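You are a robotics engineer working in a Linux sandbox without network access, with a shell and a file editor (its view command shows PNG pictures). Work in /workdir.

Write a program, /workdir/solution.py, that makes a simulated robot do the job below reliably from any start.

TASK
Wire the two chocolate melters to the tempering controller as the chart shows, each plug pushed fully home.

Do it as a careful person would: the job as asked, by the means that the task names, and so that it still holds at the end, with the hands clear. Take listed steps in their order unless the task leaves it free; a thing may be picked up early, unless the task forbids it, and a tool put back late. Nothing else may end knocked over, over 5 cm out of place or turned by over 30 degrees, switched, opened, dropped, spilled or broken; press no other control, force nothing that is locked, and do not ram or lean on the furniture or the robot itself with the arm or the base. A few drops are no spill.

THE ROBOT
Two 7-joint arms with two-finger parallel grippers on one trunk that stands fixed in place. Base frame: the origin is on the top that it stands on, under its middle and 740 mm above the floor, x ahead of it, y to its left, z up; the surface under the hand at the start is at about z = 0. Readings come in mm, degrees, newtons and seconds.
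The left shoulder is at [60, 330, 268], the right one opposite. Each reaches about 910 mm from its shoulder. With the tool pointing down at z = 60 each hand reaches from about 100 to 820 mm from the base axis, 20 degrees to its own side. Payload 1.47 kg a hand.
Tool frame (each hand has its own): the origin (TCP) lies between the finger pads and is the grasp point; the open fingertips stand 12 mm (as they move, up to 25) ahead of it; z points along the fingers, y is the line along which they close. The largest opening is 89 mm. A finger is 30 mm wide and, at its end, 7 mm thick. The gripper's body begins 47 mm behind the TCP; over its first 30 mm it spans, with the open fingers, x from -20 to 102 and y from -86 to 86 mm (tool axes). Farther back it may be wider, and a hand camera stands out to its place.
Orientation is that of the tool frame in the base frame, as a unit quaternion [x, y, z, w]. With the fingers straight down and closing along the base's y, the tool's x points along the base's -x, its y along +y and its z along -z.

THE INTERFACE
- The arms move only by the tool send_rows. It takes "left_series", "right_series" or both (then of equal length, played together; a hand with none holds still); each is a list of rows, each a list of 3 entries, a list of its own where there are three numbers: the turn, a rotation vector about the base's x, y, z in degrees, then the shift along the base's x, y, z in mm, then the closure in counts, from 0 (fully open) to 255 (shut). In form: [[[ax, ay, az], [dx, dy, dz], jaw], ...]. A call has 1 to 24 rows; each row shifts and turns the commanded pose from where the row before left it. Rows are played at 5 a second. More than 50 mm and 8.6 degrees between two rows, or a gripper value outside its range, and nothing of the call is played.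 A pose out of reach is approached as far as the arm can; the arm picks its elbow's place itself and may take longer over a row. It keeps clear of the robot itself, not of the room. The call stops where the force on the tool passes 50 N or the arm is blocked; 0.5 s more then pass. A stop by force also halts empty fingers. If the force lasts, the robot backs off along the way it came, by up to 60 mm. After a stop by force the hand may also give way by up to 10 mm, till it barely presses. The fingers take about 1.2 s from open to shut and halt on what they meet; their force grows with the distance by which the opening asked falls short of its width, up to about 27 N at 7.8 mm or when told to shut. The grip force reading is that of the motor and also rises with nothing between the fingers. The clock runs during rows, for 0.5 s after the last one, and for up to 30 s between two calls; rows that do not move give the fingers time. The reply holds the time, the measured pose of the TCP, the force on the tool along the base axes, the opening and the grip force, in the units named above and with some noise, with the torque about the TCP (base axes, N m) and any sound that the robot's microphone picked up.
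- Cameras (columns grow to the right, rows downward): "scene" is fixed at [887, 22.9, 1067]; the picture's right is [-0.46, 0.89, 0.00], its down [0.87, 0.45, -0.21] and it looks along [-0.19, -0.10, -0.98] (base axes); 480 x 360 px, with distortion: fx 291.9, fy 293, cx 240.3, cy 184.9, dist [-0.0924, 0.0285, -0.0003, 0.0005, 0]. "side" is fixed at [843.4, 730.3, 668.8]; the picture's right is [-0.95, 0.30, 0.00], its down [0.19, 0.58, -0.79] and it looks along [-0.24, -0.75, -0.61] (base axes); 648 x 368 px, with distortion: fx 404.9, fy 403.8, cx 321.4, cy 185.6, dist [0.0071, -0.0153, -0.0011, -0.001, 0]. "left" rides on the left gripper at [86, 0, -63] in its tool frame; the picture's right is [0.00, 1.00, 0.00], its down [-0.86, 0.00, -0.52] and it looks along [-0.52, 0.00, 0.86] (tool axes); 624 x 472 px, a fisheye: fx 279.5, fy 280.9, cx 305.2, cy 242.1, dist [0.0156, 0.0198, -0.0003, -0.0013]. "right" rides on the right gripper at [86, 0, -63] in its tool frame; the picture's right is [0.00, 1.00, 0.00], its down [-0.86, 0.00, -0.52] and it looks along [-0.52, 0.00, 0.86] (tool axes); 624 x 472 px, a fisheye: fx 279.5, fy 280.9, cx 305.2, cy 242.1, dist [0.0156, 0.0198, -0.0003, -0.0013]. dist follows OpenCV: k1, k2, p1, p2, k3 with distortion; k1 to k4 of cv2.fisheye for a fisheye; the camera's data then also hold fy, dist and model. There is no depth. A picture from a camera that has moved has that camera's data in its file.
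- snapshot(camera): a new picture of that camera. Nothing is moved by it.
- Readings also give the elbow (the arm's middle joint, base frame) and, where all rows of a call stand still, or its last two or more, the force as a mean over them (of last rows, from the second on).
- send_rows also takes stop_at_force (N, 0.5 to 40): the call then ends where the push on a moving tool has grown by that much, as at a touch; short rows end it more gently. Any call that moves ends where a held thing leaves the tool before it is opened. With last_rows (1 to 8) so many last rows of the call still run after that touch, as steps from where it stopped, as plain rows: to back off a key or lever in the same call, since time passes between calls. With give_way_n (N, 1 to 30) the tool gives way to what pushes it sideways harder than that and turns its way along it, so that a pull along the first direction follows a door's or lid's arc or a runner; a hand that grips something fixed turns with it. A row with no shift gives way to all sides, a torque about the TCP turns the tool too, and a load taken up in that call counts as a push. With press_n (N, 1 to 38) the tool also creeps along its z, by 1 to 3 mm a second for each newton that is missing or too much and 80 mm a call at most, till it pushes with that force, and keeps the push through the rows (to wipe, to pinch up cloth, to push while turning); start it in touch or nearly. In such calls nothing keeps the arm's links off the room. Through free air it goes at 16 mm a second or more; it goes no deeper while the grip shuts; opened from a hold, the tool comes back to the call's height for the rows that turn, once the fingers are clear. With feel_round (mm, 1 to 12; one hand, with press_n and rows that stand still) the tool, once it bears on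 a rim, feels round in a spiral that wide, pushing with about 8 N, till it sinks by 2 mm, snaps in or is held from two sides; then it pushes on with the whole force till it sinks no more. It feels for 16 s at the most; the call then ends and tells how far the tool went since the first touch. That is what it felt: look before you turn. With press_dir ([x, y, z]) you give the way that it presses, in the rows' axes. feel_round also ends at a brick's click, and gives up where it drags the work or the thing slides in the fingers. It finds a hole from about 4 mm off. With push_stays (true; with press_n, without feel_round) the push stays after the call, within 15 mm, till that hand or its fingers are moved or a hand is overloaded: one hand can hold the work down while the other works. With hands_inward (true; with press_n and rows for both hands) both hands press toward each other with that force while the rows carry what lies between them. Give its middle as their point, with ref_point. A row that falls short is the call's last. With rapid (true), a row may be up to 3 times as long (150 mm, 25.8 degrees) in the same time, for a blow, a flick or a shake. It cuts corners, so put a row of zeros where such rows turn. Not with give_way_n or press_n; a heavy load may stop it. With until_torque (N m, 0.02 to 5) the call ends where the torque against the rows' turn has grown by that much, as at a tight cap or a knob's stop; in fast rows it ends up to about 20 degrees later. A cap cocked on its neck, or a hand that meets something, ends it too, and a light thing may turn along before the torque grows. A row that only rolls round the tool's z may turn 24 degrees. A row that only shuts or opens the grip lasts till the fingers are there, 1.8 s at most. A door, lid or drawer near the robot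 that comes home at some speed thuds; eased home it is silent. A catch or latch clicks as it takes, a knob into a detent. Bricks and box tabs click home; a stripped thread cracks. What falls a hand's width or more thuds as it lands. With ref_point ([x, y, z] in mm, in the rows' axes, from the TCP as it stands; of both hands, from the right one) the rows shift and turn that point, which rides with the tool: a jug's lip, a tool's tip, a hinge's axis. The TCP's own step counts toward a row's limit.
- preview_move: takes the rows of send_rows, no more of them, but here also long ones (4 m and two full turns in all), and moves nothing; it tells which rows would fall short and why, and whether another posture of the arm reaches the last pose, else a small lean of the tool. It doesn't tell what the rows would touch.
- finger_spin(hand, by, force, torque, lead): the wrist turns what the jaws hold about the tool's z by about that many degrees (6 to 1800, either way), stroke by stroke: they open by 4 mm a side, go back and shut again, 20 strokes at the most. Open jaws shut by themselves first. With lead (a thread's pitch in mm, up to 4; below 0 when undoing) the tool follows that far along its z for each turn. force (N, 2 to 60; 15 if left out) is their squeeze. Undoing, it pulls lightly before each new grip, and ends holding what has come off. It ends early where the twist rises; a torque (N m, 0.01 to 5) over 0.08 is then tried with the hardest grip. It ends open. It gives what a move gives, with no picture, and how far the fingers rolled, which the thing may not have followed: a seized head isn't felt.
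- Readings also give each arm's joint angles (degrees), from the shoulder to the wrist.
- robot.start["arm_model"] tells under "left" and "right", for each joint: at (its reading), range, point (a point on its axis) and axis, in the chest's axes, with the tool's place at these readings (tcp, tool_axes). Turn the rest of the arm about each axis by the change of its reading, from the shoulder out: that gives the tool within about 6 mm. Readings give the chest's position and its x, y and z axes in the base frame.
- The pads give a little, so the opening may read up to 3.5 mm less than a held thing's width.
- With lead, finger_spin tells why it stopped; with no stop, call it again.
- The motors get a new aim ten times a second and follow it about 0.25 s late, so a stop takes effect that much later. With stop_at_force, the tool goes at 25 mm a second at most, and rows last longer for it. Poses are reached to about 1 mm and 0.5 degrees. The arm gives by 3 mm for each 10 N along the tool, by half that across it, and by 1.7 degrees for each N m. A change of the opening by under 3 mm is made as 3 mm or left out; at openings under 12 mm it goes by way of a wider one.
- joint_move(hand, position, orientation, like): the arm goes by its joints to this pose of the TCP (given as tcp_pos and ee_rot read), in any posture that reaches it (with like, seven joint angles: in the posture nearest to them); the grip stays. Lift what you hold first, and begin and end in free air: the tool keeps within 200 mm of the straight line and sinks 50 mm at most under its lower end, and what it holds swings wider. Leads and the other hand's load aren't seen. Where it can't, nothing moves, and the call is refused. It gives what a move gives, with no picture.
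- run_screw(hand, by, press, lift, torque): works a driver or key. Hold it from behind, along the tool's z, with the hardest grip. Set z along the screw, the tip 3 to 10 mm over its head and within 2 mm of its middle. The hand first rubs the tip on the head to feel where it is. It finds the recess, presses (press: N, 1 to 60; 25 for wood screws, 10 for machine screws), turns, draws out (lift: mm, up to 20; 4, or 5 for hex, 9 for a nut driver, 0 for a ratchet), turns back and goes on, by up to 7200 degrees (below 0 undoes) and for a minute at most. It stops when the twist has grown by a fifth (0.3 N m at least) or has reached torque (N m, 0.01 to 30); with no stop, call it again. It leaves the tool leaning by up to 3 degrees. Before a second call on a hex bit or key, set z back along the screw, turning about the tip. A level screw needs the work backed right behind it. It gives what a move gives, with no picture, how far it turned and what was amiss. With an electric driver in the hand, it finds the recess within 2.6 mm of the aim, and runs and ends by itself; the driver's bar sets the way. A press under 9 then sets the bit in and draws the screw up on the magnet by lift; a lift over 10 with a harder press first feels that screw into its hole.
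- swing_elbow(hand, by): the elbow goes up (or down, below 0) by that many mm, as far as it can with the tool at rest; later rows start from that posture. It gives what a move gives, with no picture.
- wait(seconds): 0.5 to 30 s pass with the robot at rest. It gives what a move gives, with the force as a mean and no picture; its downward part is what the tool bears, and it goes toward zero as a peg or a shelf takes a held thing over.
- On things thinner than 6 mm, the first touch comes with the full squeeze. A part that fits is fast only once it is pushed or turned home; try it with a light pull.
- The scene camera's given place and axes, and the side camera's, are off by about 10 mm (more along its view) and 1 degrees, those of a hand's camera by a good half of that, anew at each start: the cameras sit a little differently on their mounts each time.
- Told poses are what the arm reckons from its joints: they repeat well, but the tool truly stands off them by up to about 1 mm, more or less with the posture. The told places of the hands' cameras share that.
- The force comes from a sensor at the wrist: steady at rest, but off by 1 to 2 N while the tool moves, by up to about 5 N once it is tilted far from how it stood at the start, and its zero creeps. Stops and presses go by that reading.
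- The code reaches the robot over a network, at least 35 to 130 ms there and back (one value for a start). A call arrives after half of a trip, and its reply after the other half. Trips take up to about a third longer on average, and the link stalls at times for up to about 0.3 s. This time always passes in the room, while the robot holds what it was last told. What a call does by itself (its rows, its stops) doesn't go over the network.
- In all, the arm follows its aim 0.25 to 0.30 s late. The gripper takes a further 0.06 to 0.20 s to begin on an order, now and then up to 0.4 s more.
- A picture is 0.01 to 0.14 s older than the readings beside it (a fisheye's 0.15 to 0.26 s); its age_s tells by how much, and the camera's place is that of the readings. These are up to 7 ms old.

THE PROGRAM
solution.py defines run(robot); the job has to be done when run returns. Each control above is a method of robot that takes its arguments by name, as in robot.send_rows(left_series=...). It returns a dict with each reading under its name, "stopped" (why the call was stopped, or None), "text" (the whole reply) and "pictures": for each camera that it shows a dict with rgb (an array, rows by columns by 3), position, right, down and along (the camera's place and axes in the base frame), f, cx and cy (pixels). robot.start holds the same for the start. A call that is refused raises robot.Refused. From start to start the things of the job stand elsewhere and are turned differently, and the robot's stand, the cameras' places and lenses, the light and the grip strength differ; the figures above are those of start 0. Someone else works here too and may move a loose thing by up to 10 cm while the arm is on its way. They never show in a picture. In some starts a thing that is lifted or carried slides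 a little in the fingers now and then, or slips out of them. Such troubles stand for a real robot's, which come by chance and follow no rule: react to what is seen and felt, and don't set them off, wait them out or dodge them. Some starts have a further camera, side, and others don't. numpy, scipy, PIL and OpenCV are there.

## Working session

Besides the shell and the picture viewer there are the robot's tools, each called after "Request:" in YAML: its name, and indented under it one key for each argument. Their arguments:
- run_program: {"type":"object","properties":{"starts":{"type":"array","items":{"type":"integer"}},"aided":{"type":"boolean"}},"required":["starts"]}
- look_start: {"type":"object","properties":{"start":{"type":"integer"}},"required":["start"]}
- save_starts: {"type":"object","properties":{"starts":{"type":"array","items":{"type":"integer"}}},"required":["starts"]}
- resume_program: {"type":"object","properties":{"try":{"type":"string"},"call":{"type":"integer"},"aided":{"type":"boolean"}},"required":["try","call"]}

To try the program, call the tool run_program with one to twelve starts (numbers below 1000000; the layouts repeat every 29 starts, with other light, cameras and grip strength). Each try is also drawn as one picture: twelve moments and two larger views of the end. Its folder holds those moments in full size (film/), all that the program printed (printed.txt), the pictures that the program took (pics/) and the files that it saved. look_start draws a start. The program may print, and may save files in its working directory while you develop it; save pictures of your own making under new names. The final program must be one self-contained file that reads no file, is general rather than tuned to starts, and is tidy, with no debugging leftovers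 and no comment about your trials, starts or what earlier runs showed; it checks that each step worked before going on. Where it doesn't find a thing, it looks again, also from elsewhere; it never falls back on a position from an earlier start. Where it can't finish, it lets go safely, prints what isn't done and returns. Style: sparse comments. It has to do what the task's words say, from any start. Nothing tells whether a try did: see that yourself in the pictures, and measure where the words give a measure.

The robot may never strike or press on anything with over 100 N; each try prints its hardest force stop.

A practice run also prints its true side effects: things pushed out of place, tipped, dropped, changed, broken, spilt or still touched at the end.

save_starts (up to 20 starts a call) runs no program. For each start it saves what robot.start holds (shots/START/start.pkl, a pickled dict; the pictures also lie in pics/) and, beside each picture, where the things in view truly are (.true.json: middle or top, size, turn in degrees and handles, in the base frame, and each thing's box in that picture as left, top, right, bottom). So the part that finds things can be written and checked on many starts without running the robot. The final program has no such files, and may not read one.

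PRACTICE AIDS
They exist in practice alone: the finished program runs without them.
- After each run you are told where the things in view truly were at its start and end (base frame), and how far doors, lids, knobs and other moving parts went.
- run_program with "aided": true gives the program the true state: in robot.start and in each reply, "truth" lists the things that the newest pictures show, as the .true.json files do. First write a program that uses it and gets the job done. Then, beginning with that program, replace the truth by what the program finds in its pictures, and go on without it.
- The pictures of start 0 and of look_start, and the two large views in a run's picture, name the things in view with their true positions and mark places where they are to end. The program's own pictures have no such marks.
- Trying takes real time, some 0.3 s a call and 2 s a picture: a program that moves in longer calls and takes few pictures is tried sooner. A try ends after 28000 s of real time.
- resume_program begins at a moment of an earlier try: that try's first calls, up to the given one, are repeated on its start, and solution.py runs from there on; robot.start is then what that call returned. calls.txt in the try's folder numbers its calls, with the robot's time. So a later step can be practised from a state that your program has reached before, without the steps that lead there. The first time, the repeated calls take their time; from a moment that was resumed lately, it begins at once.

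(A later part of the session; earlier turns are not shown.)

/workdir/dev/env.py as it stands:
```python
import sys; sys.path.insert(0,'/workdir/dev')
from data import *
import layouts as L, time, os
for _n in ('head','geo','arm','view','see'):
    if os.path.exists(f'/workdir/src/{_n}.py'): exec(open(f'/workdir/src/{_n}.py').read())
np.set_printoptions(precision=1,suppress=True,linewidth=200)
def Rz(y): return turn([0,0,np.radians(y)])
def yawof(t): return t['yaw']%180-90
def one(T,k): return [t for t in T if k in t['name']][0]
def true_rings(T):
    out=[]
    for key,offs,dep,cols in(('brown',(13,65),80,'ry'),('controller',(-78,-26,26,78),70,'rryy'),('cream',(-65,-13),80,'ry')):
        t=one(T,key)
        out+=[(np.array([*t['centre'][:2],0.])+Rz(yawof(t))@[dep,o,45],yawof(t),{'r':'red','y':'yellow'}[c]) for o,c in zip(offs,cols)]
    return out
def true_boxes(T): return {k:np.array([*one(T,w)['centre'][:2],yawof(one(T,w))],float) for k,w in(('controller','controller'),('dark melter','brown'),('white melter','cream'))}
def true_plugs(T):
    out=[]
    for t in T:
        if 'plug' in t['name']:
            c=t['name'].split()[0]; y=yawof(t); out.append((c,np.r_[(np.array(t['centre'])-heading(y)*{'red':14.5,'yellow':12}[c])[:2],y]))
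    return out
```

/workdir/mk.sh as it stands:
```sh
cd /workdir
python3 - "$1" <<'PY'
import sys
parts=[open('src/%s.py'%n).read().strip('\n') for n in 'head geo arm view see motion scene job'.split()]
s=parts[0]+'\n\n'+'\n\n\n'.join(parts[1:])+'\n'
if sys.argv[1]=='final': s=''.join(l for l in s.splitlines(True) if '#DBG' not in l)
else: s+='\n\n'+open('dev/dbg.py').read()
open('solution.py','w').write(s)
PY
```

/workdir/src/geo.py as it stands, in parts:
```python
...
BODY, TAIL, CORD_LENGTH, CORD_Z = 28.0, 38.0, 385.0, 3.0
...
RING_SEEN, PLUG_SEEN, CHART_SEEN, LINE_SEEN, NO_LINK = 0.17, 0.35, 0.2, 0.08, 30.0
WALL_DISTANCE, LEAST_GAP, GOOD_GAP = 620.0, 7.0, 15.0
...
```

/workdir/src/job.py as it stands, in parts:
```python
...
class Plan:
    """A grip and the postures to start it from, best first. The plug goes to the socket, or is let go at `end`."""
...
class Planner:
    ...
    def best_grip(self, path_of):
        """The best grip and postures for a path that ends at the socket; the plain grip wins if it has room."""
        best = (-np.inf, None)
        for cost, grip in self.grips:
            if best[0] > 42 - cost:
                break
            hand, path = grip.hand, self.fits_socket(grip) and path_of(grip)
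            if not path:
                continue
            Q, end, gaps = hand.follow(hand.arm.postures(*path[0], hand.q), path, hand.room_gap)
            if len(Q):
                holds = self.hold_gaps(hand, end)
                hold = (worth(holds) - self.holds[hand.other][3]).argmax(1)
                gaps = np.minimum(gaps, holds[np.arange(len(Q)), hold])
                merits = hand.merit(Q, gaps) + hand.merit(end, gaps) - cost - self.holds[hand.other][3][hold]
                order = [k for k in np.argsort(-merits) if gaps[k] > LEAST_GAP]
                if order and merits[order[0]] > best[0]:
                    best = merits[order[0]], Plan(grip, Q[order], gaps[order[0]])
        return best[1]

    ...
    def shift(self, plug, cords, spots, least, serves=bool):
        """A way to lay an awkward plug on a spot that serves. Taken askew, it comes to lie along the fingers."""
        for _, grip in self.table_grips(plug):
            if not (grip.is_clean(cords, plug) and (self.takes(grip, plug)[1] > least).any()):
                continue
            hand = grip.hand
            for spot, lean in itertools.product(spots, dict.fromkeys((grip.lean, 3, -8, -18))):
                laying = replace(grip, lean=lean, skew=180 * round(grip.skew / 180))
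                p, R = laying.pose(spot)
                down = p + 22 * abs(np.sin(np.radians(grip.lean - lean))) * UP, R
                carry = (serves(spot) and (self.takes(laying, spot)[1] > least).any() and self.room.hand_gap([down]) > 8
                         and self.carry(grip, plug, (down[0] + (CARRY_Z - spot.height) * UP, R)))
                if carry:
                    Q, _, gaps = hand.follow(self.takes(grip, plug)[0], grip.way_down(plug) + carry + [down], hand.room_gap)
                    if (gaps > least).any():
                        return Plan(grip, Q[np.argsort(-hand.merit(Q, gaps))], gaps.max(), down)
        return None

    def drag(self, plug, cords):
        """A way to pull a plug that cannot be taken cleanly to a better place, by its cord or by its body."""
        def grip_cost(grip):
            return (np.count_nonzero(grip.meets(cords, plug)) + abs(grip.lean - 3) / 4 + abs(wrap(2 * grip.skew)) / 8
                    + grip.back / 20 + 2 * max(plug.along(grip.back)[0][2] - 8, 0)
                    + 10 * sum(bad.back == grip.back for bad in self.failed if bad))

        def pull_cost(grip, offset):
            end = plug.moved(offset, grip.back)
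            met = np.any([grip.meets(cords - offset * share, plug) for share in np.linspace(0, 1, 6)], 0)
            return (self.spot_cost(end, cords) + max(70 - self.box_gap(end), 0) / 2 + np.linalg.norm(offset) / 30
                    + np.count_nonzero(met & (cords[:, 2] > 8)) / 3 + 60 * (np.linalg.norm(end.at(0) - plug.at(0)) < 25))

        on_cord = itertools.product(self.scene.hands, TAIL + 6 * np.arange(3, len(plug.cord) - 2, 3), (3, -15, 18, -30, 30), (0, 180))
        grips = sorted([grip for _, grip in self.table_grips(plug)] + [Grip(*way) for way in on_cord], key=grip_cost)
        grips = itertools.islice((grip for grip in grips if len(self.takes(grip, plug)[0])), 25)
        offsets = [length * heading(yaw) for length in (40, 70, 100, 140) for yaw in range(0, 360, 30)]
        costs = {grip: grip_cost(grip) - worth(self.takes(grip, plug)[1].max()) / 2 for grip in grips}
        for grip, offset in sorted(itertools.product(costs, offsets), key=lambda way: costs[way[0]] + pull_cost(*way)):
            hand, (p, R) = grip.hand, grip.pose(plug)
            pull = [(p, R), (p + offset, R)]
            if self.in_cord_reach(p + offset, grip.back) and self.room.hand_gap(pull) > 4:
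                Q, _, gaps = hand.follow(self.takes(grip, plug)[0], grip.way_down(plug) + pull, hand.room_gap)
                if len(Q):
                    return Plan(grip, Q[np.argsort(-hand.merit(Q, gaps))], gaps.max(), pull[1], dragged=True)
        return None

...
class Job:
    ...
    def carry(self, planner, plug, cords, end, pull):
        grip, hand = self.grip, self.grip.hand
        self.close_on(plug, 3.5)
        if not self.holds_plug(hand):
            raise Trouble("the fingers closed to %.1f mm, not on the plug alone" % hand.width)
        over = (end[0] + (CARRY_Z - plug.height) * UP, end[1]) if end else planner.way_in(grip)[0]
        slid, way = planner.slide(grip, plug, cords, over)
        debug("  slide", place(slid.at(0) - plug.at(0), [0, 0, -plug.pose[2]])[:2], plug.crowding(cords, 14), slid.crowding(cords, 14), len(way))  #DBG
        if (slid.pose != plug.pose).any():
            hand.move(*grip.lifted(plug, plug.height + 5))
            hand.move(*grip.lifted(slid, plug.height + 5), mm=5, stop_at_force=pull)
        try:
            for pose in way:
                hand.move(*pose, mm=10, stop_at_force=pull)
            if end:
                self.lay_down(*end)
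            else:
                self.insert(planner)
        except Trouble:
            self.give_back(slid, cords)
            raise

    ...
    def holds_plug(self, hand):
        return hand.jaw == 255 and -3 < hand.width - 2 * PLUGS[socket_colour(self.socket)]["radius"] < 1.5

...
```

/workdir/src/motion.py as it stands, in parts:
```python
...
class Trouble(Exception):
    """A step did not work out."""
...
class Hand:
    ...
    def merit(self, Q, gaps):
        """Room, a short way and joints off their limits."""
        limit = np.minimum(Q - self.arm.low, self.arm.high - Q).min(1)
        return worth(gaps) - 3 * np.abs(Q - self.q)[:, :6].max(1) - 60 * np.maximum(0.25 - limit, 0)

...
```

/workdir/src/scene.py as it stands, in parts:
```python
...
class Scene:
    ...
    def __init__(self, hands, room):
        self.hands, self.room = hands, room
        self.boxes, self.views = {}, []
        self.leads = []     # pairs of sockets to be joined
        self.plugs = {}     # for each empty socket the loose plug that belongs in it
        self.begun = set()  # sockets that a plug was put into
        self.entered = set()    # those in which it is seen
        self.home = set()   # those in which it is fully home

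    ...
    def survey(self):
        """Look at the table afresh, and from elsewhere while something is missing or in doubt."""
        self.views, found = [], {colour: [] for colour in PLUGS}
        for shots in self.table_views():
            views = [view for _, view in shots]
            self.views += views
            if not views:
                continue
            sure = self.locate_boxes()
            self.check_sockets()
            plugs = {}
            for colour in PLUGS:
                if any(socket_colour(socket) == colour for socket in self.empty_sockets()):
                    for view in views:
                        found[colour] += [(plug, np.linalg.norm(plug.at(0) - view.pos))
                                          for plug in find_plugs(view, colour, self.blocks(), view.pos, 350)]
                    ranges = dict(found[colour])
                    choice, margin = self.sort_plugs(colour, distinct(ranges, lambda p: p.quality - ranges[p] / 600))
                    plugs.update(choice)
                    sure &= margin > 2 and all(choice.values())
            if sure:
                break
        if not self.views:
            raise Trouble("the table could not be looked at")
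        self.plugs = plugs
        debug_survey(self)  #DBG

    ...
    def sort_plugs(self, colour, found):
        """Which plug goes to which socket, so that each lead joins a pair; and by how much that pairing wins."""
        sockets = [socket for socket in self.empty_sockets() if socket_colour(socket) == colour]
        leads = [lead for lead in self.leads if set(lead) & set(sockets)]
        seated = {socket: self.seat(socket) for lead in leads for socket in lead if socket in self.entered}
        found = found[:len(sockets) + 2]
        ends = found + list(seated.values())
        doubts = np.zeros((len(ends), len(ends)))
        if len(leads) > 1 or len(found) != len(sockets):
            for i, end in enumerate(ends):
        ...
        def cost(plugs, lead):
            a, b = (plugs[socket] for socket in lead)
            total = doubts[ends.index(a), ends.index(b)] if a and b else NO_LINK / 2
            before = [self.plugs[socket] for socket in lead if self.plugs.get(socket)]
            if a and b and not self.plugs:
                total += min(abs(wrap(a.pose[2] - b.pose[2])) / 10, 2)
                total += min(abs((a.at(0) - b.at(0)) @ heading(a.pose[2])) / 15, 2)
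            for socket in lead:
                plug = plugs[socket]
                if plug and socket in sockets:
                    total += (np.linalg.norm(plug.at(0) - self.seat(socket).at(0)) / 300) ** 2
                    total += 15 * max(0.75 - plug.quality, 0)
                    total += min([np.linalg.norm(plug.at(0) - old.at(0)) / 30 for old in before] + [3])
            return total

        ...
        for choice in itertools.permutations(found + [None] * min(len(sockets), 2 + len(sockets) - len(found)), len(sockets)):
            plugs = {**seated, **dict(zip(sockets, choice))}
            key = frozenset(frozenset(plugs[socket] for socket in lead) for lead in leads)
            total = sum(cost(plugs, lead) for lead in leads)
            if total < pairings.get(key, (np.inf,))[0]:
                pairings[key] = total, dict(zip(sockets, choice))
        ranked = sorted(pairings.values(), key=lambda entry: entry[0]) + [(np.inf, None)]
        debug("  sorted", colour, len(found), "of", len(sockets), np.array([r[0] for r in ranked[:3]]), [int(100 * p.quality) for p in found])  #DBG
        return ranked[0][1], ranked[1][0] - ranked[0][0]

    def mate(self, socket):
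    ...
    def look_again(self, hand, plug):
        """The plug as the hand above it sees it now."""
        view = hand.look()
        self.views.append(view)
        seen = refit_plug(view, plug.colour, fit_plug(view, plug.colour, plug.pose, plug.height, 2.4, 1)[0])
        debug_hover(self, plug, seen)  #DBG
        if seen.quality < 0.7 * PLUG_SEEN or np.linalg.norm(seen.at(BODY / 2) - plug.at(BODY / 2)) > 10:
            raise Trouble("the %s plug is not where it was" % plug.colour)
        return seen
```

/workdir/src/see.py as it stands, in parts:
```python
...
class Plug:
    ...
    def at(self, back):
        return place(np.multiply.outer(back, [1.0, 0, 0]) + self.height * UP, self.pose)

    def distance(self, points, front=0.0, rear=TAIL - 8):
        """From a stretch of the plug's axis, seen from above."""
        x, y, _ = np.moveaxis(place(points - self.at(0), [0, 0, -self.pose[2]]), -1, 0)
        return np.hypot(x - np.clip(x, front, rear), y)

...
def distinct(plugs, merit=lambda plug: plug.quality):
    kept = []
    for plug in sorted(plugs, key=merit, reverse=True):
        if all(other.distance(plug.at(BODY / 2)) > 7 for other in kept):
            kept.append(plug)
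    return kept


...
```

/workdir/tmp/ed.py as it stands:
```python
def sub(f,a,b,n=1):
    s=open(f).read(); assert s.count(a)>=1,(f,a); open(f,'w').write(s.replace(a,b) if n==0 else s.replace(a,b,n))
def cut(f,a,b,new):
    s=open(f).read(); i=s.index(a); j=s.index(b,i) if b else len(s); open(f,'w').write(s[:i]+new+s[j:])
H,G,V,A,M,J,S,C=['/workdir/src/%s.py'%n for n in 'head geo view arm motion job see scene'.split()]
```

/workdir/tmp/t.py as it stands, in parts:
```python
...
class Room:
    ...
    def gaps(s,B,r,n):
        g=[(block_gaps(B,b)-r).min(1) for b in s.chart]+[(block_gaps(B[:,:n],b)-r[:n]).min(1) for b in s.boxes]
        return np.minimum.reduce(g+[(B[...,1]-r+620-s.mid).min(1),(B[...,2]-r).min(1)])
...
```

```bash
cd /workdir; cat src/see.py
```

```text
# ---------------------------------------------------------------- the chart

def on_chart(along, drop):
    along, drop = np.broadcast_arrays(along, drop)
    lean = np.radians(CHART_LEAN)
    return np.stack([drop * np.sin(lean) - 63, along, 379 - drop * np.cos(lean)], -1)


def socket_colour(socket):
    return BOXES[socket[0]]["colours"][socket[1]]


def find_chart(views, guess=None):
    """Pose of the chart from its row of coloured dots, and how well it fits."""
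    def score(poses):
        total = 0
        for socket, along in CHART_DOTS.items():
            line = on_chart(along + np.array([-2, 2, -2, 2, 0, 0]), CHART_DOT_DROP + np.array([-3, -3, 3, 3, 18, 34]))
            beside = on_chart(along + np.array([-13, 13, 0, 0]), CHART_DOT_DROP + np.array([0, 0, -12, -20]))
            for view in views:
                total = total + (view.tint(socket_colour(socket), place(line, poses)).mean(-1)
                                 - view.tint(socket_colour(socket), place(beside, poses)).mean(-1))
        return total / len(CHART_DOTS) / len(views)

    if guess is None:
        poses = grid(np.arange(110, 380, 8), np.arange(-300, 301, 7), np.arange(-56, 57, 4)).reshape(-1, 3)
        guesses = poses[np.argsort(-score(poses))[:12]]
    else:
        guesses = [guess]
    return max((climb(score, pose, np.array([4, 4, 1.6]), 3) for pose in guesses), key=lambda found: found[1])


def read_chart(view, pose):
    """The pairs of sockets that the chart's lines join, and the strength of the faintest line."""
    def line(a, b):
        share = np.linspace(0, 1, 16)
        depths = np.arange(30, 130, 2.0)[:, None]
        u, w = CHART_DOTS[a], CHART_DOTS[b]
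        path = np.hstack([on_chart(u, CHART_DOT_DROP + depths * share), on_chart(w, CHART_DOT_DROP + depths * share),
                          on_chart(u + (w - u) * np.linspace(0, 1, 40), CHART_DOT_DROP + depths)])
        near = [view.tint(socket_colour(a), place(path + [0, dy, dz], pose)) for dy in (-3, 0, 3) for dz in (-3, 0, 3)]
        return np.percentile(np.max(near, 0), 12, axis=1).max()

    wiring, faintest = [], np.inf
    for colour in PLUGS:
        sockets = [socket for socket in CHART_DOTS if socket_colour(socket) == colour]
        melters = [socket for socket in sockets if socket[0] != "controller"]
        ways = [list(zip(melters, order)) for order in itertools.permutations(sorted(set(sockets) - set(melters)))]
        strengths = [min(line(a, b) for a, b in way) for way in ways]
        wiring += ways[int(np.argmax(strengths))]
        faintest = min(faintest, max(strengths) - min(strengths))
    return wiring, faintest


# ---------------------------------------------------------------- the boxes

def socket_point(name, index):
    return np.array([BOXES[name]["depth"], BOXES[name]["sockets"][index], SOCKET_Z], float)


def box_block(name, pose):
    box = BOXES[name]
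    return block(pose, [0, 0, box["height"] / 2], [box["depth"], box["width"], box["height"] / 2])


def face_circle(radius, degrees):
    angles = np.radians(degrees)
    return np.stack([0 * angles, np.cos(angles), np.sin(angles)], -1) * np.asarray(radius)[..., None]


def ring_strength(view, colour, centres):
    """Colour on the upper part of an upright ring, which no plug hides, against the colour round it."""
    on = view.tint(colour, centres[..., None, :] + face_circle(8.5, np.arange(-15, 200, 30)))
    off = view.tint(colour, centres[..., None, :] + face_circle(18.0, np.arange(0, 181, 30)))
    return np.sort(on, -1)[..., :5].mean(-1) - off.mean(-1)


def find_boxes(views, known=None):
    """Rough poses of the boxes from their rows of coloured rings; those that are not seen are left out."""
    cells = grid(np.arange(380, 720, 2.0), np.arange(-620, 620, 2.0), [SOCKET_Z])[:, :, 0]
    maps = {colour: ndimage.maximum_filter(np.max([ring_strength(view, colour, cells) for view in views], 0), 3)
            for colour in PLUGS}
    maps = {colour: ndimage.uniform_filter(strength, 3) for colour, strength in maps.items()}
    found = {}
    for name, box in BOXES.items():
        best = (RING_SEEN, None)
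        for yaw in np.arange(-44, 45, 2.0):
            steps = [np.rint(heading(yaw + 90)[:2] * (u - box["sockets"][0]) / 2).astype(int) for u in box["sockets"]]
            rings = np.array([np.roll(maps[c], -step, (0, 1)) for c, step in zip(box["colours"], steps)])
            score = (rings.mean(0) + rings.min(0)) / 2
            middles = cells[..., :2] - place(socket_point(name, 0), [0, 0, yaw])[:2]
            if known:
                score = score * (np.linalg.norm(middles - known[name][:2], axis=-1) < 140)
            cell = np.unravel_index(score.argmax(), score.shape)
            if score[cell] > best[0]:
                best = score[cell], np.r_[middles[cell], yaw]
        if best[1] is not None:
            found[name] = best[1]
            for index, colour in enumerate(box["colours"]):
                maps[colour][np.linalg.norm(cells - place(socket_point(name, index), best[1]), axis=-1) < 30] = 0
    if not known and len(found) == 3:
        found = name_melters(views, found)
    return found


def name_melters(views, found):
    """The melter with the darker face is the dark one."""
    def brightness(name):
        spots = place(socket_point(name, 0) + grid([0], [-22, 22, 30], [-15, 0])[0].reshape(-1, 3), found[name])
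        view = min(views, key=lambda v: np.linalg.norm(v.pos - spots[0]))
        return np.median(view.colours(spots))

    names = ["dark melter", "white melter"]
    named = {new: np.r_[place(socket_point(old, 0) - socket_point(new, 0), found[old])[:2], found[old][2]]
             for old, new in zip(sorted(names, key=brightness), names)}
    return {**found, **named}


def find_ring(view, colour, centre, yaw, reach):
    """The middle of a socket's ring in the picture, looked for within `reach` of a point; None if not clear."""
    steps = np.arange(-reach, reach + 1, 1.5)
    centres = place(grid([0], steps, steps)[0] + [0, 0, centre[2]], [*centre[:2], yaw])
    strength = ndimage.uniform_filter(ring_strength(view, colour, centres), 3)
    if strength.max() < RING_SEEN or not view.sees(centre):
        return None
    centre = centres[np.unravel_index(strength.argmax(), strength.shape)]
    angles, radii = np.arange(0, 360, 6), np.arange(5, 21, 0.25)
    for _ in range(3):
        spokes = place(face_circle(radii, angles[:, None]), [0, 0, yaw]) + centre
        rgb = view.colours(spokes)
        inner = np.median(rgb[:30, (radii > 7) & (radii < 10)].reshape(-1, 3), 0)
        outer = np.median(rgb[:, (radii > 16) & (radii < 19)].reshape(-1, 3), 0)
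        share = (rgb - outer) @ (inner - outer) / (np.sum((inner - outer) ** 2) + 1)
        edge = []
        for angle, s in zip(angles, share):
            hits = np.nonzero((s[10:-11] >= 0.5) & (s[11:-10] < 0.5))[0] + 10
            if len(hits) and abs(s[hits[0] - 10] - 1) < 0.35 and abs(s[hits[0] + 10]) < 0.3:
                i = hits[0]
                edge.append(face_circle(radii[i] + 0.25 * (s[i] - 0.5) / (s[i] - s[i + 1]), angle)[1:])
        if len(edge) < 22:
            return None
        fit = least_squares(lambda x: np.r_[np.linalg.norm(edge - x[:2], axis=1) - x[2], x[2] - RING_RADIUS],
                            [0, 0, RING_RADIUS], loss="cauchy", f_scale=0.4)
        centre = centre + place([0, *fit.x[:2]], [0, 0, yaw])
    good = abs(fit.x[2] - RING_RADIUS) < 1.3 and np.median(np.abs(fit.fun)) < 0.6
    return view.project(centre) if good else None


def sight_rings(views, poses, reach):
    sightings = []
    for view, (name, pose) in itertools.product(views, poses.items()):
        for index, colour in enumerate(BOXES[name]["colours"]):
            centre = place(socket_point(name, index), pose)
            sight = view.pos - centre
            if np.linalg.norm(sight) < 430 and sight @ heading(pose[2]) > 0.25 * np.linalg.norm(sight):
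                pixel = find_ring(view, colour, centre, pose[2], reach)
                if pixel is not None:
                    sightings.append((view, name, index, pixel))
    return sightings


def adjust(sightings, poses, cameras=()):
    """Fit the boxes' poses to the sightings of their rings, and the mounts of `cameras` (lists of views) too."""
    start = np.r_[np.ravel(list(poses.values())), np.zeros(6 * len(cameras))]
    slack = np.r_[np.tile([40, 40, 8], len(poses)), np.tile([20, 20, 20, 2, 2, 2], len(cameras))]

    def unpack(x):
        mounts = x[3 * len(poses):].reshape(-1, 6)
        for views, mount in zip(cameras, mounts):
            for view in views:
                view.set_mount(mount)
        return dict(zip(poses, x[:3 * len(poses)].reshape(-1, 3))), mounts

    def errors(x):
        now = unpack(x)[0]
        return np.concatenate([view.project(place(socket_point(name, index), now[name])) - pixel
                               for view, name, index, pixel in sightings] + [(x - start) / slack])

    fit = least_squares(errors, least_squares(errors, start, loss="soft_l1").x, loss="cauchy", f_scale=1.0)
    return *unpack(fit.x), np.linalg.norm(fit.fun[:2 * len(sightings)].reshape(-1, 2), axis=1)


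# ---------------------------------------------------------------- the leads

@dataclass(eq=False)
class Plug:
    """`pose` is that of the body's front, with x running back toward the cord."""
    colour: str
    pose: np.ndarray
    height: float
    quality: float = 1.0
    cord: np.ndarray = None     # its way from the tail on, in steps of 6 mm

    def at(self, back):
        return place(np.multiply.outer(back, [1.0, 0, 0]) + self.height * UP, self.pose)

    def distance(self, points, front=0.0, rear=TAIL - 8):
        """From a stretch of the plug's axis, seen from above."""
        x, y, _ = np.moveaxis(place(points - self.at(0), [0, 0, -self.pose[2]]), -1, 0)
        return np.hypot(x - np.clip(x, front, rear), y)

    def crowding(self, cords, berth):
        """How much of other cords lies within `berth` of the plug and the beginning of its own cord."""
        return np.maximum(1 - self.distance(cords, -PLUGS[self.colour]["pin"], TAIL + 25) / berth, 0).sum()

    def along(self, back):
        """The point of the plug or its cord so far from the front, and the heading there."""
        if back <= TAIL:
            return self.at(back), self.pose[2]
        before, point, after = self.cord[int((back - TAIL) / 6) + np.array([-2, 0, 2])]
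        return point, bearing(after - before)

    def moved(self, vec, back=0.0):
        """Where the plug comes to lie when a point of it, or of its cord, is pulled along the table."""
        if back <= TAIL:
            return Plug(self.colour, self.pose + [*vec[:2], 0], self.height)
        line = (self.along(back)[0] + vec - self.at(0))[:2]
        share = 1 - back / np.linalg.norm(line)
        return Plug(self.colour, np.r_[self.pose[:2] + share * line, bearing(line)], self.height) if share > 0 else self


def fit_plug(view, colour, pose, height, step, rounds):
    """Fit the outline of a level plug to the picture."""
    r = PLUGS[colour]["radius"]
    sight = place(view.pos - [*pose[:2], height], [0, 0, -pose[2]])
    toward = sight * [0, 1, 1] / np.linalg.norm(sight[1:])
    across, back = np.cross([1, 0, 0], toward), np.array([1.0, 0, 0])
    band = max(1.2, 1.3 * np.linalg.norm(sight) / view.pic["f"])
    flanks = [(s * back + side * r * across, side * across) for s in (5, 9, 13, 17, 21, 24) for side in (-1, 1)]
    front = [(r * (np.sign(sight[0]) * np.cos(a) * toward + np.sin(a) * across), -back) for a in np.linspace(-1, 1, 7)]
    edge, outward = np.moveaxis(np.array(flanks + front), 1, 0)
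    inside = np.vstack([edge - band * outward, np.outer([12, 20, 31, 35, 39, 43], back)]) + height * UP
    outside = np.vstack([edge + band * outward, np.outer([-5, -7, -9, -11, -13, -15], back) + front[3][0]])

    def score(poses):
        return (view.lead(colour, place(inside, poses)).mean(-1)
                - view.lead(colour, place(outside + height * UP, poses)).mean(-1))

    return climb(score, pose, np.array([step, step, 2.5 * step]), rounds)


def refit_plug(view, colour, pose):
    """The plug that lies on the table near a guess; its quality is low for a mere tangle of cords."""
    r = PLUGS[colour]["radius"]
    pose, contrast = fit_plug(view, colour, pose, r, 1.4, 4)
    plug = Plug(colour, np.r_[pose[:2], wrap(pose[2])], r)
    body = view.lead(colour, place(grid(np.arange(3, BODY - 2), np.linspace(-0.6, 0.6, 5) * r, [r]), pose))
    ahead = view.lead(colour, place(grid(np.arange(-16, -5), np.linspace(-1, 1, 9) * r, [r]), pose)).max(1).mean()
    level = max(0.6, np.percentile(body, 90))
    plug.quality = contrast / level * (body > 0.55 * level).mean() * (1 - 0.35 * ahead)
    return plug


def find_plugs(view, colour, blocks, centre, reach):
    """Plugs that lie on the table within `reach` of a point, clear of the blocks."""
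    r, steps = PLUGS[colour]["radius"], np.arange(-reach, reach, 1.0)
    cells = grid(centre[0] + steps, centre[1] + steps, [r])[:, :, 0]
    top = view.lead(colour, cells) * view.sees(cells) * (cells[..., 0] > 330)
    top *= np.linalg.norm(cells[..., :2] - centre[:2], axis=-1) < reach
    solid = top > np.maximum(0.6 * ndimage.maximum_filter(top, 15), 0.4)
    thickness = ndimage.distance_transform_edt(ndimage.binary_closing(solid, np.ones((3, 3))))
    thickness = ndimage.gaussian_filter(thickness, 1.0)
    thick = thickness > 0.6 * r
    cells, thickness = cells[thick], thickness[thick] * ~view.hidden(cells[thick], blocks)
    plugs = []
    while thickness.any():
        middle = cells[thickness.argmax()]
        thickness[np.linalg.norm(cells - middle, axis=-1) < 11] = 0
        guesses = [np.r_[(middle - heading(yaw) * 14)[:2], yaw] for yaw in range(-180, 180, 24)]
        pose = max((fit_plug(view, colour, guess, r, 2.4, 1) for guess in guesses), key=lambda fit: fit[1])[0]
        plug = refit_plug(view, colour, pose)
        if plug.quality > PLUG_SEEN and view.sees(plug.at(np.array([-8, TAIL + 8]))).all():
            plugs.append(plug)
            thickness[plug.distance(cells) < r + 1] = 0
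    return distinct(plugs)


def distinct(plugs, merit=lambda plug: plug.quality):
    kept = []
    for plug in sorted(plugs, key=merit, reverse=True):
        if all(other.distance(plug.at(BODY / 2)) > 7 for other in kept):
            kept.append(plug)
    return kept


def trace_cord(view, plug, length):
    """Beam search along a cord from its plug. Yields the length so far, and the cost and path of each try."""
    ends = view.onto_level(plug.at(np.array([TAIL - 6, TAIL])), CORD_Z)
    paths, yaws = ends[None, 1:], np.arctan2(*(ends[1] - ends[0])[1::-1])[None]
    costs, bends = np.zeros(1), np.zeros(1)
    turns = np.radians([-30, -20, -12, -6, 0, 6, 12, 20, 30])
    for done in range(6, length, 6):
        old, bend = np.repeat(np.arange(len(costs)), len(turns)), np.tile(turns, len(costs))
        yaws = yaws[old] + bend
        step = 6 * np.c_[np.cos(yaws), np.sin(yaws), 0 * yaws]
        points = paths[old, -1] + step
        colour = (view.lead(plug.colour, points) + view.lead(plug.colour, points - step / 2)) / 2
        miss = np.where(view.sees(points), np.clip(1 - colour / 0.8, 0, 1) ** 2, 0.5)
        costs = costs[old] + miss + 2.0 * bend ** 2 + 1.0 * (bend - bends[old]) ** 2
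        order = np.argsort(costs)
        keys = np.rint(np.c_[points[:, :2] / 1.5, yaws / 0.15])[order] @ [1e7, 1e3, 1]
        keep = order[np.sort(np.unique(keys, return_index=True)[1])[:500]]
        paths = np.concatenate([paths[old[keep]], points[keep, None]], 1)
        yaws, bends, costs = yaws[keep], bend[keep], costs[keep]
        yield done, costs, paths


def links(view, plug, others):
    """For each of the others: how poorly the picture shows a cord of the right length to it, and that cord's way."""
    tails = [view.onto_level(other.at(np.array([TAIL + 6, TAIL])), CORD_Z) for other in others]
    for done, costs, paths in trace_cord(view, plug, int(CORD_LENGTH) + 60):
        if done <= 130:
            best = [(NO_LINK, paths[costs.argmin()])] * len(others)
            continue
        for k, tail in enumerate(tails):
            astray = (np.linalg.norm(paths[:, -2:] - tail, axis=-1) ** 2).mean(1) / 25
            totals = costs + astray + ((done - CORD_LENGTH) / 22) ** 2
            if totals.min() < best[k][0]:
                best[k] = totals.min(), paths[totals.argmin()]
    return best


def lead_points(views, colour, blocks):
    """Points on the leads of a colour: each from the view most nearly above it, at the height that the others bear out."""
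    steps, heights, found = np.arange(-330, 331, 2.0), np.arange(CORD_Z, 64, 1.5), []
    for k, view in enumerate(views):
        spots = grid(view.pos[0] + steps, view.pos[1] + steps, [CORD_Z]).reshape(-1, 3)
        spots = spots[view.sees_past_fingers(spots) & (view.lead(colour, spots) > 0.45) & (spots[:, 0] > 400)]
        columns = view.onto_level(spots[~view.hidden(spots, blocks)], heights[:, None, None])
        support = sum(other.lead(colour, columns) * other.sees_past_fingers(columns) for other in views)
        points = columns[(support - heights[:, None] / 300).argmax(0), np.arange(columns.shape[1])]
        ranges = [np.linalg.norm((points - other.pos)[:, :2], axis=1) + 999 * ~other.sees_past_fingers(points) for other in views]
        found.append(points[np.argmin(ranges, 0) == k])
    return np.vstack(found)


def split_cords(views, plug, mate, blocks):
    """The way of a plug's own cord, as far as it can be followed, and points on all the rest of the leads."""
    near = sorted(views, key=lambda view: np.linalg.norm((view.pos - plug.at(TAIL))[:2]))[:4]
    _, cord, view = min((links(view, plug, [mate or plug])[0] + (view,) for view in near), key=lambda link: link[0])
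    cord = cord[:42]
    lost = ndimage.maximum_filter1d(view.lead(plug.colour, cord), 5) < 0.4
    cord = cord[:max(lost.argmax() - 2, 1)] if lost.any() else cord
    clouds = {colour: lead_points(views, colour, blocks) for colour in PLUGS}
    points = np.vstack([clouds.pop(plug.colour), cord[0]])
    astray = cdist(view.onto_level(points, CORD_Z), cord)
    body = plug.distance(view.onto_level(points, plug.height), 2, TAIL - 4) < PLUGS[plug.colour]["radius"] + 3.5
    heights = ndimage.median_filter(points[astray.argmin(0), 2], 5)
    return view.onto_level(cord, heights[:, None]), np.vstack([points[~body & (astray.min(1) > 6.5)], *clouds.values()])


def standing_out(view, seat):
    """How far a plug stands out of its socket, by the step at the rear of its body; None if none is seen there."""
    r = PLUGS[seat.colour]["radius"]
    sight = place(view.pos - seat.at(BODY), [0, 0, -seat.pose[2]]) * [0, 1, 1]
    toward = sight / np.linalg.norm(sight)
    across = np.cross([1, 0, 0], toward)
    backs, sides = np.arange(BODY - 12, BODY + 24, 0.5), np.arange(-r - 3, r + 3.1, 0.5)
    points = np.multiply.outer(backs, [1, 0, 0])[:, None] + np.outer(sides, across) - 0.5 * r * toward
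    widths = 0.5 * view.lead(seat.colour, place(points + seat.height * UP, seat.pose)).sum(1)
    body = np.median(widths[:14])
    if not 1.4 * r < body < 2.7 * r or widths[14:].min() > 0.82 * body:
        return None
    return backs[14 + np.argmax(widths[14:] < 0.82 * body)] - BODY
```

```bash
cd /workdir; export OMP_NUM_THREADS=1 OPENBLAS_NUM_THREADS=1
cat > tmp/e1.py <<'EOF'
exec(open('/workdir/tmp/ed.py').read())
sub(C,'''                    choice, margin = self.sort_plugs(colour, distinct(ranges, lambda p: p.quality - ranges[p] / 600))
                    plugs.update(choice)
                    sure &= margin > 2 and all(choice.values())
''','''                    choice, clear = self.sort_plugs(colour, distinct(ranges, lambda p: p.quality - ranges[p] / 600))
                    plugs.update(choice)
                    sure &= clear
''')
sub(C,'''so that each lead joins a pair; and by how much that pairing wins."""''','''so that each lead joins a pair; and whether that pairing is clear."""''')
sub(C,'''if a and b else NO_LINK / 2
''','''if a and b else NO_LINK + 10 * [a, b].count(None)
''')
sub(C,'''                    total += 15 * max(0.75 - plug.quality, 0)
''','''                    total += 30 * max(0.8 - plug.quality, 0)
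                    total += min(4 * sum(plug.distance(other.at(BODY / 2)) < 8 for other in self.doubted), 8)
''')
sub(C,'''        return ranked[0][1], ranked[1][0] - ranked[0][0]
''','''        return ranked[0][1], ranked[0][0] < min(ranked[1][0] - 2, 18 * len(leads))
''')
sub(C,'''        self.begun = set()  #''','''        self.doubted = []   # what was taken for a plug, but did not look or feel like one from close by
        self.begun = set()  #''')
sub(C,'''> 10:
            raise Trouble("the %s plug is not where''','''> 10:
            self.doubted.append(plug)
            raise Trouble("the %s plug is not where''')
sub(J,'''        if not self.holds_plug(hand):
            raise Trouble("the fingers closed to''','''        if not self.holds_plug(hand):
            self.scene.doubted.append(plug)
            raise Trouble("the fingers closed to''')
sub(S,'''heights = ndimage.median_filter(points[astray.argmin(0), 2], 5)''','''heights = ndimage.uniform_filter1d(ndimage.median_filter(points[astray.argmin(0), 2], 9), 5)''')
sub(J,'''        for grip, offset in sorted(itertools.product(costs, offsets), key=lambda way: costs[way[0]] + pull_cost(*way)):
''','''        ways = sorted(itertools.product(costs, offsets), key=lambda way: costs[way[0]] + pull_cost(*way))
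        for least, (grip, offset) in [(GOOD_GAP, way) for way in ways[:100]] + [(LEAST_GAP, way) for way in ways]:
''')
sub(J,'''                if len(Q):
                    return Plan(grip, Q[np.argsort(-hand.merit(Q, gaps))], gaps.max(), pull[1], dragged=True)''','''                if (gaps > least).any():
                    return Plan(grip, Q[np.argsort(-hand.merit(Q, gaps))], gaps.max(), pull[1], dragged=True)''')
EOF
python3 tmp/e1.py; bash mk.sh dev; cat dev/replan.py; cat dev/dbg.py | head -150
```

```text
# usage: replan.py RUN:call,call[,call]:socket ...   socket like d0, c3, w1
import sys; sys.path.insert(0,'/workdir/dev')
__name__='x'
exec(open('/workdir/dev/top.py').read()); exec(open('/workdir/dev/plantest.py').read())
import re
debug_survey=lambda *a:None; debug=print
ims=[]
for arg in sys.argv[1:]:
    run,calls,sock=arg.split(':'); n=int(run.split('start')[1])%29
    log=entries(run); j,T=setup(n); sc=j.scene
    es=[min(log,key=lambda e:abs(e['call']-int(c))) for c in calls.split(',')]
    line=[l for l in open(f'/workdir/runs/{run}/debug.txt') if l.startswith('chart')][0]
    sc.leads=eval(line[line.index('[(('):line.rindex(']')+1])
    sc.boxes=es[-1]['boxes']; j.room.set_boxes(sc.boxes)
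    later=[e for e in log if e['call']>es[-1]['call']]
    sc.begun=set((later[0] if later else es[-1])['entered'])
    vs=[view_of(e) for e in es]
    sc.table_views=lambda: iter([[(None,v) for v in vs]])
    sc.survey(); s=({'d':'dark melter','c':'controller','w':'white melter'}[sock[0]],int(sock[1]))
    t0=time.time(); plug,cords=sc.cords_round(s); pl=Planner(sc,s,[]); plan=pl.plan(plug,cords)
    x0,y0,res=480,plug.pose[1]-250,1.0
    im=top(vs,x0=x0,x1=850,y0=y0,y1=y0+500,res=res); px=lambda p:(int((p[1]-y0)/res),int((p[0]-x0)/res))
    for p in cords[::2]: cv2.circle(im,px(p),1,(255,int(min(255,p[2]*8)),0),-1)
    for p in plug.cord: cv2.circle(im,px(p),1,(0,255,0),-1)
    cv2.line(im,px(plug.at(0)),px(plug.at(TAIL)),(0,0,0),2)
    if plan:
        g=plan.grip; p,R=g.pose(plug); cv2.line(im,px(p-14*R[:,1]),px(p+14*R[:,1]),(255,255,255),3)
        if plan.end: cv2.arrowedLine(im,px(p),px(plan.end[0]),(255,0,255),2)
        if plan.dragged: e=plug.moved(plan.end[0]-p,g.back); cv2.line(im,px(e.at(0)),px(e.at(TAIL)),(255,0,255),3)
        print(arg,plug.pose.round(),len(plug.cord),g.hand.side,g.back,g.lean,g.skew,'gap %d'%plan.gap,'meets',g.meets(cords,plug).sum(),plan.dragged,plan.end and (plan.end[0]-p).round(),'%.0fs'%(time.time()-t0),flush=True)
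    else: print(arg,'NONE')
    cv2.putText(im,arg[9:],(4,360),0,0.5,(0,255,0),1); ims.append(im[:370,:500])
while len(ims)%3: ims.append(ims[0]*0)
cv2.imwrite('/workdir/tmp/m.png',np.vstack([np.hstack(ims[k:k+3]) for k in range(0,len(ims),3)]))
import time, pickle, traceback
np.set_printoptions(precision=1, suppress=True, linewidth=220)
def print(*a):
    open("debug.txt", "a").write(" ".join(map(str, a)) + "\n")
CAP = 2200
DBG = dict(T=[], t0=time.time(), calls=0, log=[])
def debug(*a):
    s = " ".join("%.2f" % x if isinstance(x, (float, np.floating)) else str(x) for x in a)
    print(s)
def debug_call(link, name, k):
    r = link.state; DBG["calls"] += 1
    h = "left" if "left_series" in k or k.get("hand") == "left" else "right"
    extra = [l for l in r["text"].split("\n") if l.startswith("heard") or "leant" in l or "short" in l]
    if r["time_s"] > CAP: debug_end(DBG["job"]); raise RuntimeError("cap")
    if name == "wait": return
    if "left_series" in k and "right_series" in k: h = DBG["job"].grip.hand.side; extra.append(r[DBG["job"].grip.hand.other.side + "_wrist_force"])
    open("trace.txt", "a").write("%d %s %s t%.0f %s F%s w%s q%s %s %s %s\n" % (DBG["calls"], name, h, r["time_s"], r[h + "_tcp_pos"], r[h + "_wrist_force"], r[h + "_width"], np.round(r[h + "_joint angles"]), {a: b for a, b in k.items() if a in ("stop_at_force", "press_n", "feel_round")}, (r["stopped"] or "")[:110], extra))
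    if any("leant" in l or "thud" in l for l in map(str, extra)) or r["stopped"] and "as was asked" not in r["stopped"] and "sank" not in r["stopped"]: print("  !!", name, h, r["time_s"], r["stopped"], extra)
def debug_start(job):
    DBG["job"] = job; robot = job.link.robot; snap = robot.snapshot
    class R:
        def __getattr__(s, n): return getattr(robot, n)
        def snapshot(s, **k):
            r = snap(**k); DBG["calls"] += 1
            t = r.get("truth")
            if t is not None: DBG["T"] = DBG["T"][-1:] + [t["things"] if isinstance(t, dict) else t]
            p = dict(r["pictures"][k["camera"]]); p["rgb"] = cv2.imencode(".png", p["rgb"])[1]
            DBG["log"].append(dict(call=DBG["calls"], side=k["camera"], pic=p, truth=t, mount=[h.mount for h in job.hands if h.side == k["camera"]][0], boxes=dict(job.scene.boxes), entered=set(job.scene.entered)))
            return r
    job.link.robot = R()
def true_err(plug):
    best = None
    for T in DBG["T"]:
        for t in T:
            if t["name"] == plug.colour + " plug":
                d = np.array(t["centre"]) - plug.at({"red": 14.5, "yellow": 12}[plug.colour])
                if best is None or np.linalg.norm(d) < np.linalg.norm(best[:3]): best = np.r_[d, (t["yaw"] - 90 - plug.pose[2] + 90) % 180 - 90]
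    return "" if best is None else "err %s" % best.round()
def debug_survey(scene):
    print("survey call", DBG["calls"], "views", len(scene.views), "home", len(scene.home), "entered", len(scene.entered), "real %.0f" % (time.time() - DBG["t0"]), "cpu %.0f" % time.process_time())
    print("   ", " | ".join("%s%d %s" % (s[0][0], s[1], p.pose.round() if p else None) + (" BAD" + true_err(p) if p and DBG["T"] and np.abs(np.array(true_err(p)[5:-1].split() or [0], float)).max() > 5 else "") for s, p in scene.plugs.items()))
def debug_hover(scene, plug, seen):
    print("  hover", seen.pose, "q%.2f" % seen.quality, "moved", (seen.pose - plug.pose), true_err(seen))
def debug_end(job):
    print("END home", len(job.scene.home), "tries", sum(job.turns.values()), "failed", sum(map(len, job.failed.values())), "calls", DBG["calls"], "t", job.link.state["time_s"], "real %.0f" % (time.time() - DBG["t0"]))
    import builtins; builtins.print("END home", len(job.scene.home), "tries", sum(job.turns.values()), "failed", sum(map(len, job.failed.values())), "real %.0f" % (time.time() - DBG["t0"]))
    pickle.dump(dict(log=DBG["log"]), open("log.pkl", "wb"))
def debug_plan(job, plan, plug, cords):
    g = plan.grip
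    print("  grip", g.hand.side, g.back, g.lean, g.skew, g.roll, "gap %d" % plan.gap, "meets", g.meets(cords, plug).sum(), plug.pose.round(), "socket" if plan.end is None else ("DRAG %s" % (plan.end[0] - g.pose(plug)[0]).round() if plan.dragged else plan.end[0].round()), "cpu %.0f" % time.process_time())
```

```bash
cd /workdir/tmp; export OMP_NUM_THREADS=1 OPENBLAS_NUM_THREADS=1; rm -f m.png; (timeout 500 python3 ../dev/plantest.py 2 24 > pt.txt 2>&1 &) ; grep -n "survey call" ../runs/020_start1020/debug.txt | tail -8; timeout 400 python3 ../dev/replan.py 020_start1020:645,648,652:d0 2>&1 | tail; sleep 60; cat pt.txt
```

```text
334:survey call 693 views 2 home 6 entered 6 real 3499 cpu 365
349:survey call 716 views 2 home 6 entered 6 real 3679 cpu 435
364:survey call 739 views 2 home 6 entered 6 real 3865 cpu 506
379:survey call 762 views 2 home 6 entered 6 real 4026 cpu 562
387:survey call 768 views 2 home 6 entered 6 real 4054 cpu 570
395:survey call 774 views 2 home 6 entered 6 real 4083 cpu 578
403:survey call 780 views 2 home 6 entered 6 real 4110 cpu 587
411:survey call 786 views 2 home 6 entered 6 real 4138 cpu 595
  sorted red 1 of 1 [ 7.2 40.   inf] [87]
  sorted yellow 3 of 1 [14.3 15.6 23.8] [85, 68, 38]
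020_start1020:645,648,652:d0 [ 529. -391.   41.] 42 right 92.0 3 0 gap 64 meets 0 True [87. 50.  0.] 6s
2 r20 r7[719,-179:l18 s140->675,-143,0]l15[675,-143:l-30 s0->595,-83,0]l22{37s} l32[623,-150:l-18 s-20->595,-51,0]l25{24s} l26 l48(b29 l10 r30) l39 l39 l26 69s
```

```bash
cd /workdir/tmp; sleep 45; cat pt.txt; pkill -f plantest
```

```text
2 r20 r7[719,-179:l18 s140->675,-143,0]l15[675,-143:l-30 s0->595,-83,0]l22{37s} l32[623,-150:l-18 s-20->595,-51,0]l25{24s} l26 l48(b29 l10 r30) l39 l39 l26 69s
24 r28(b23 l10 r18) r17[566,-254:l-30 s160->558,-94,-40]l33(b23 l3 r18){29s} r19[606,-212:l-8 s180->557,-102,-40]l25{11s} l70[632,-64:l-8 s0->568,132,-9]l25(b23 l10 r0) l47(b23 l3 r18) l38 l38 l32 51s
```

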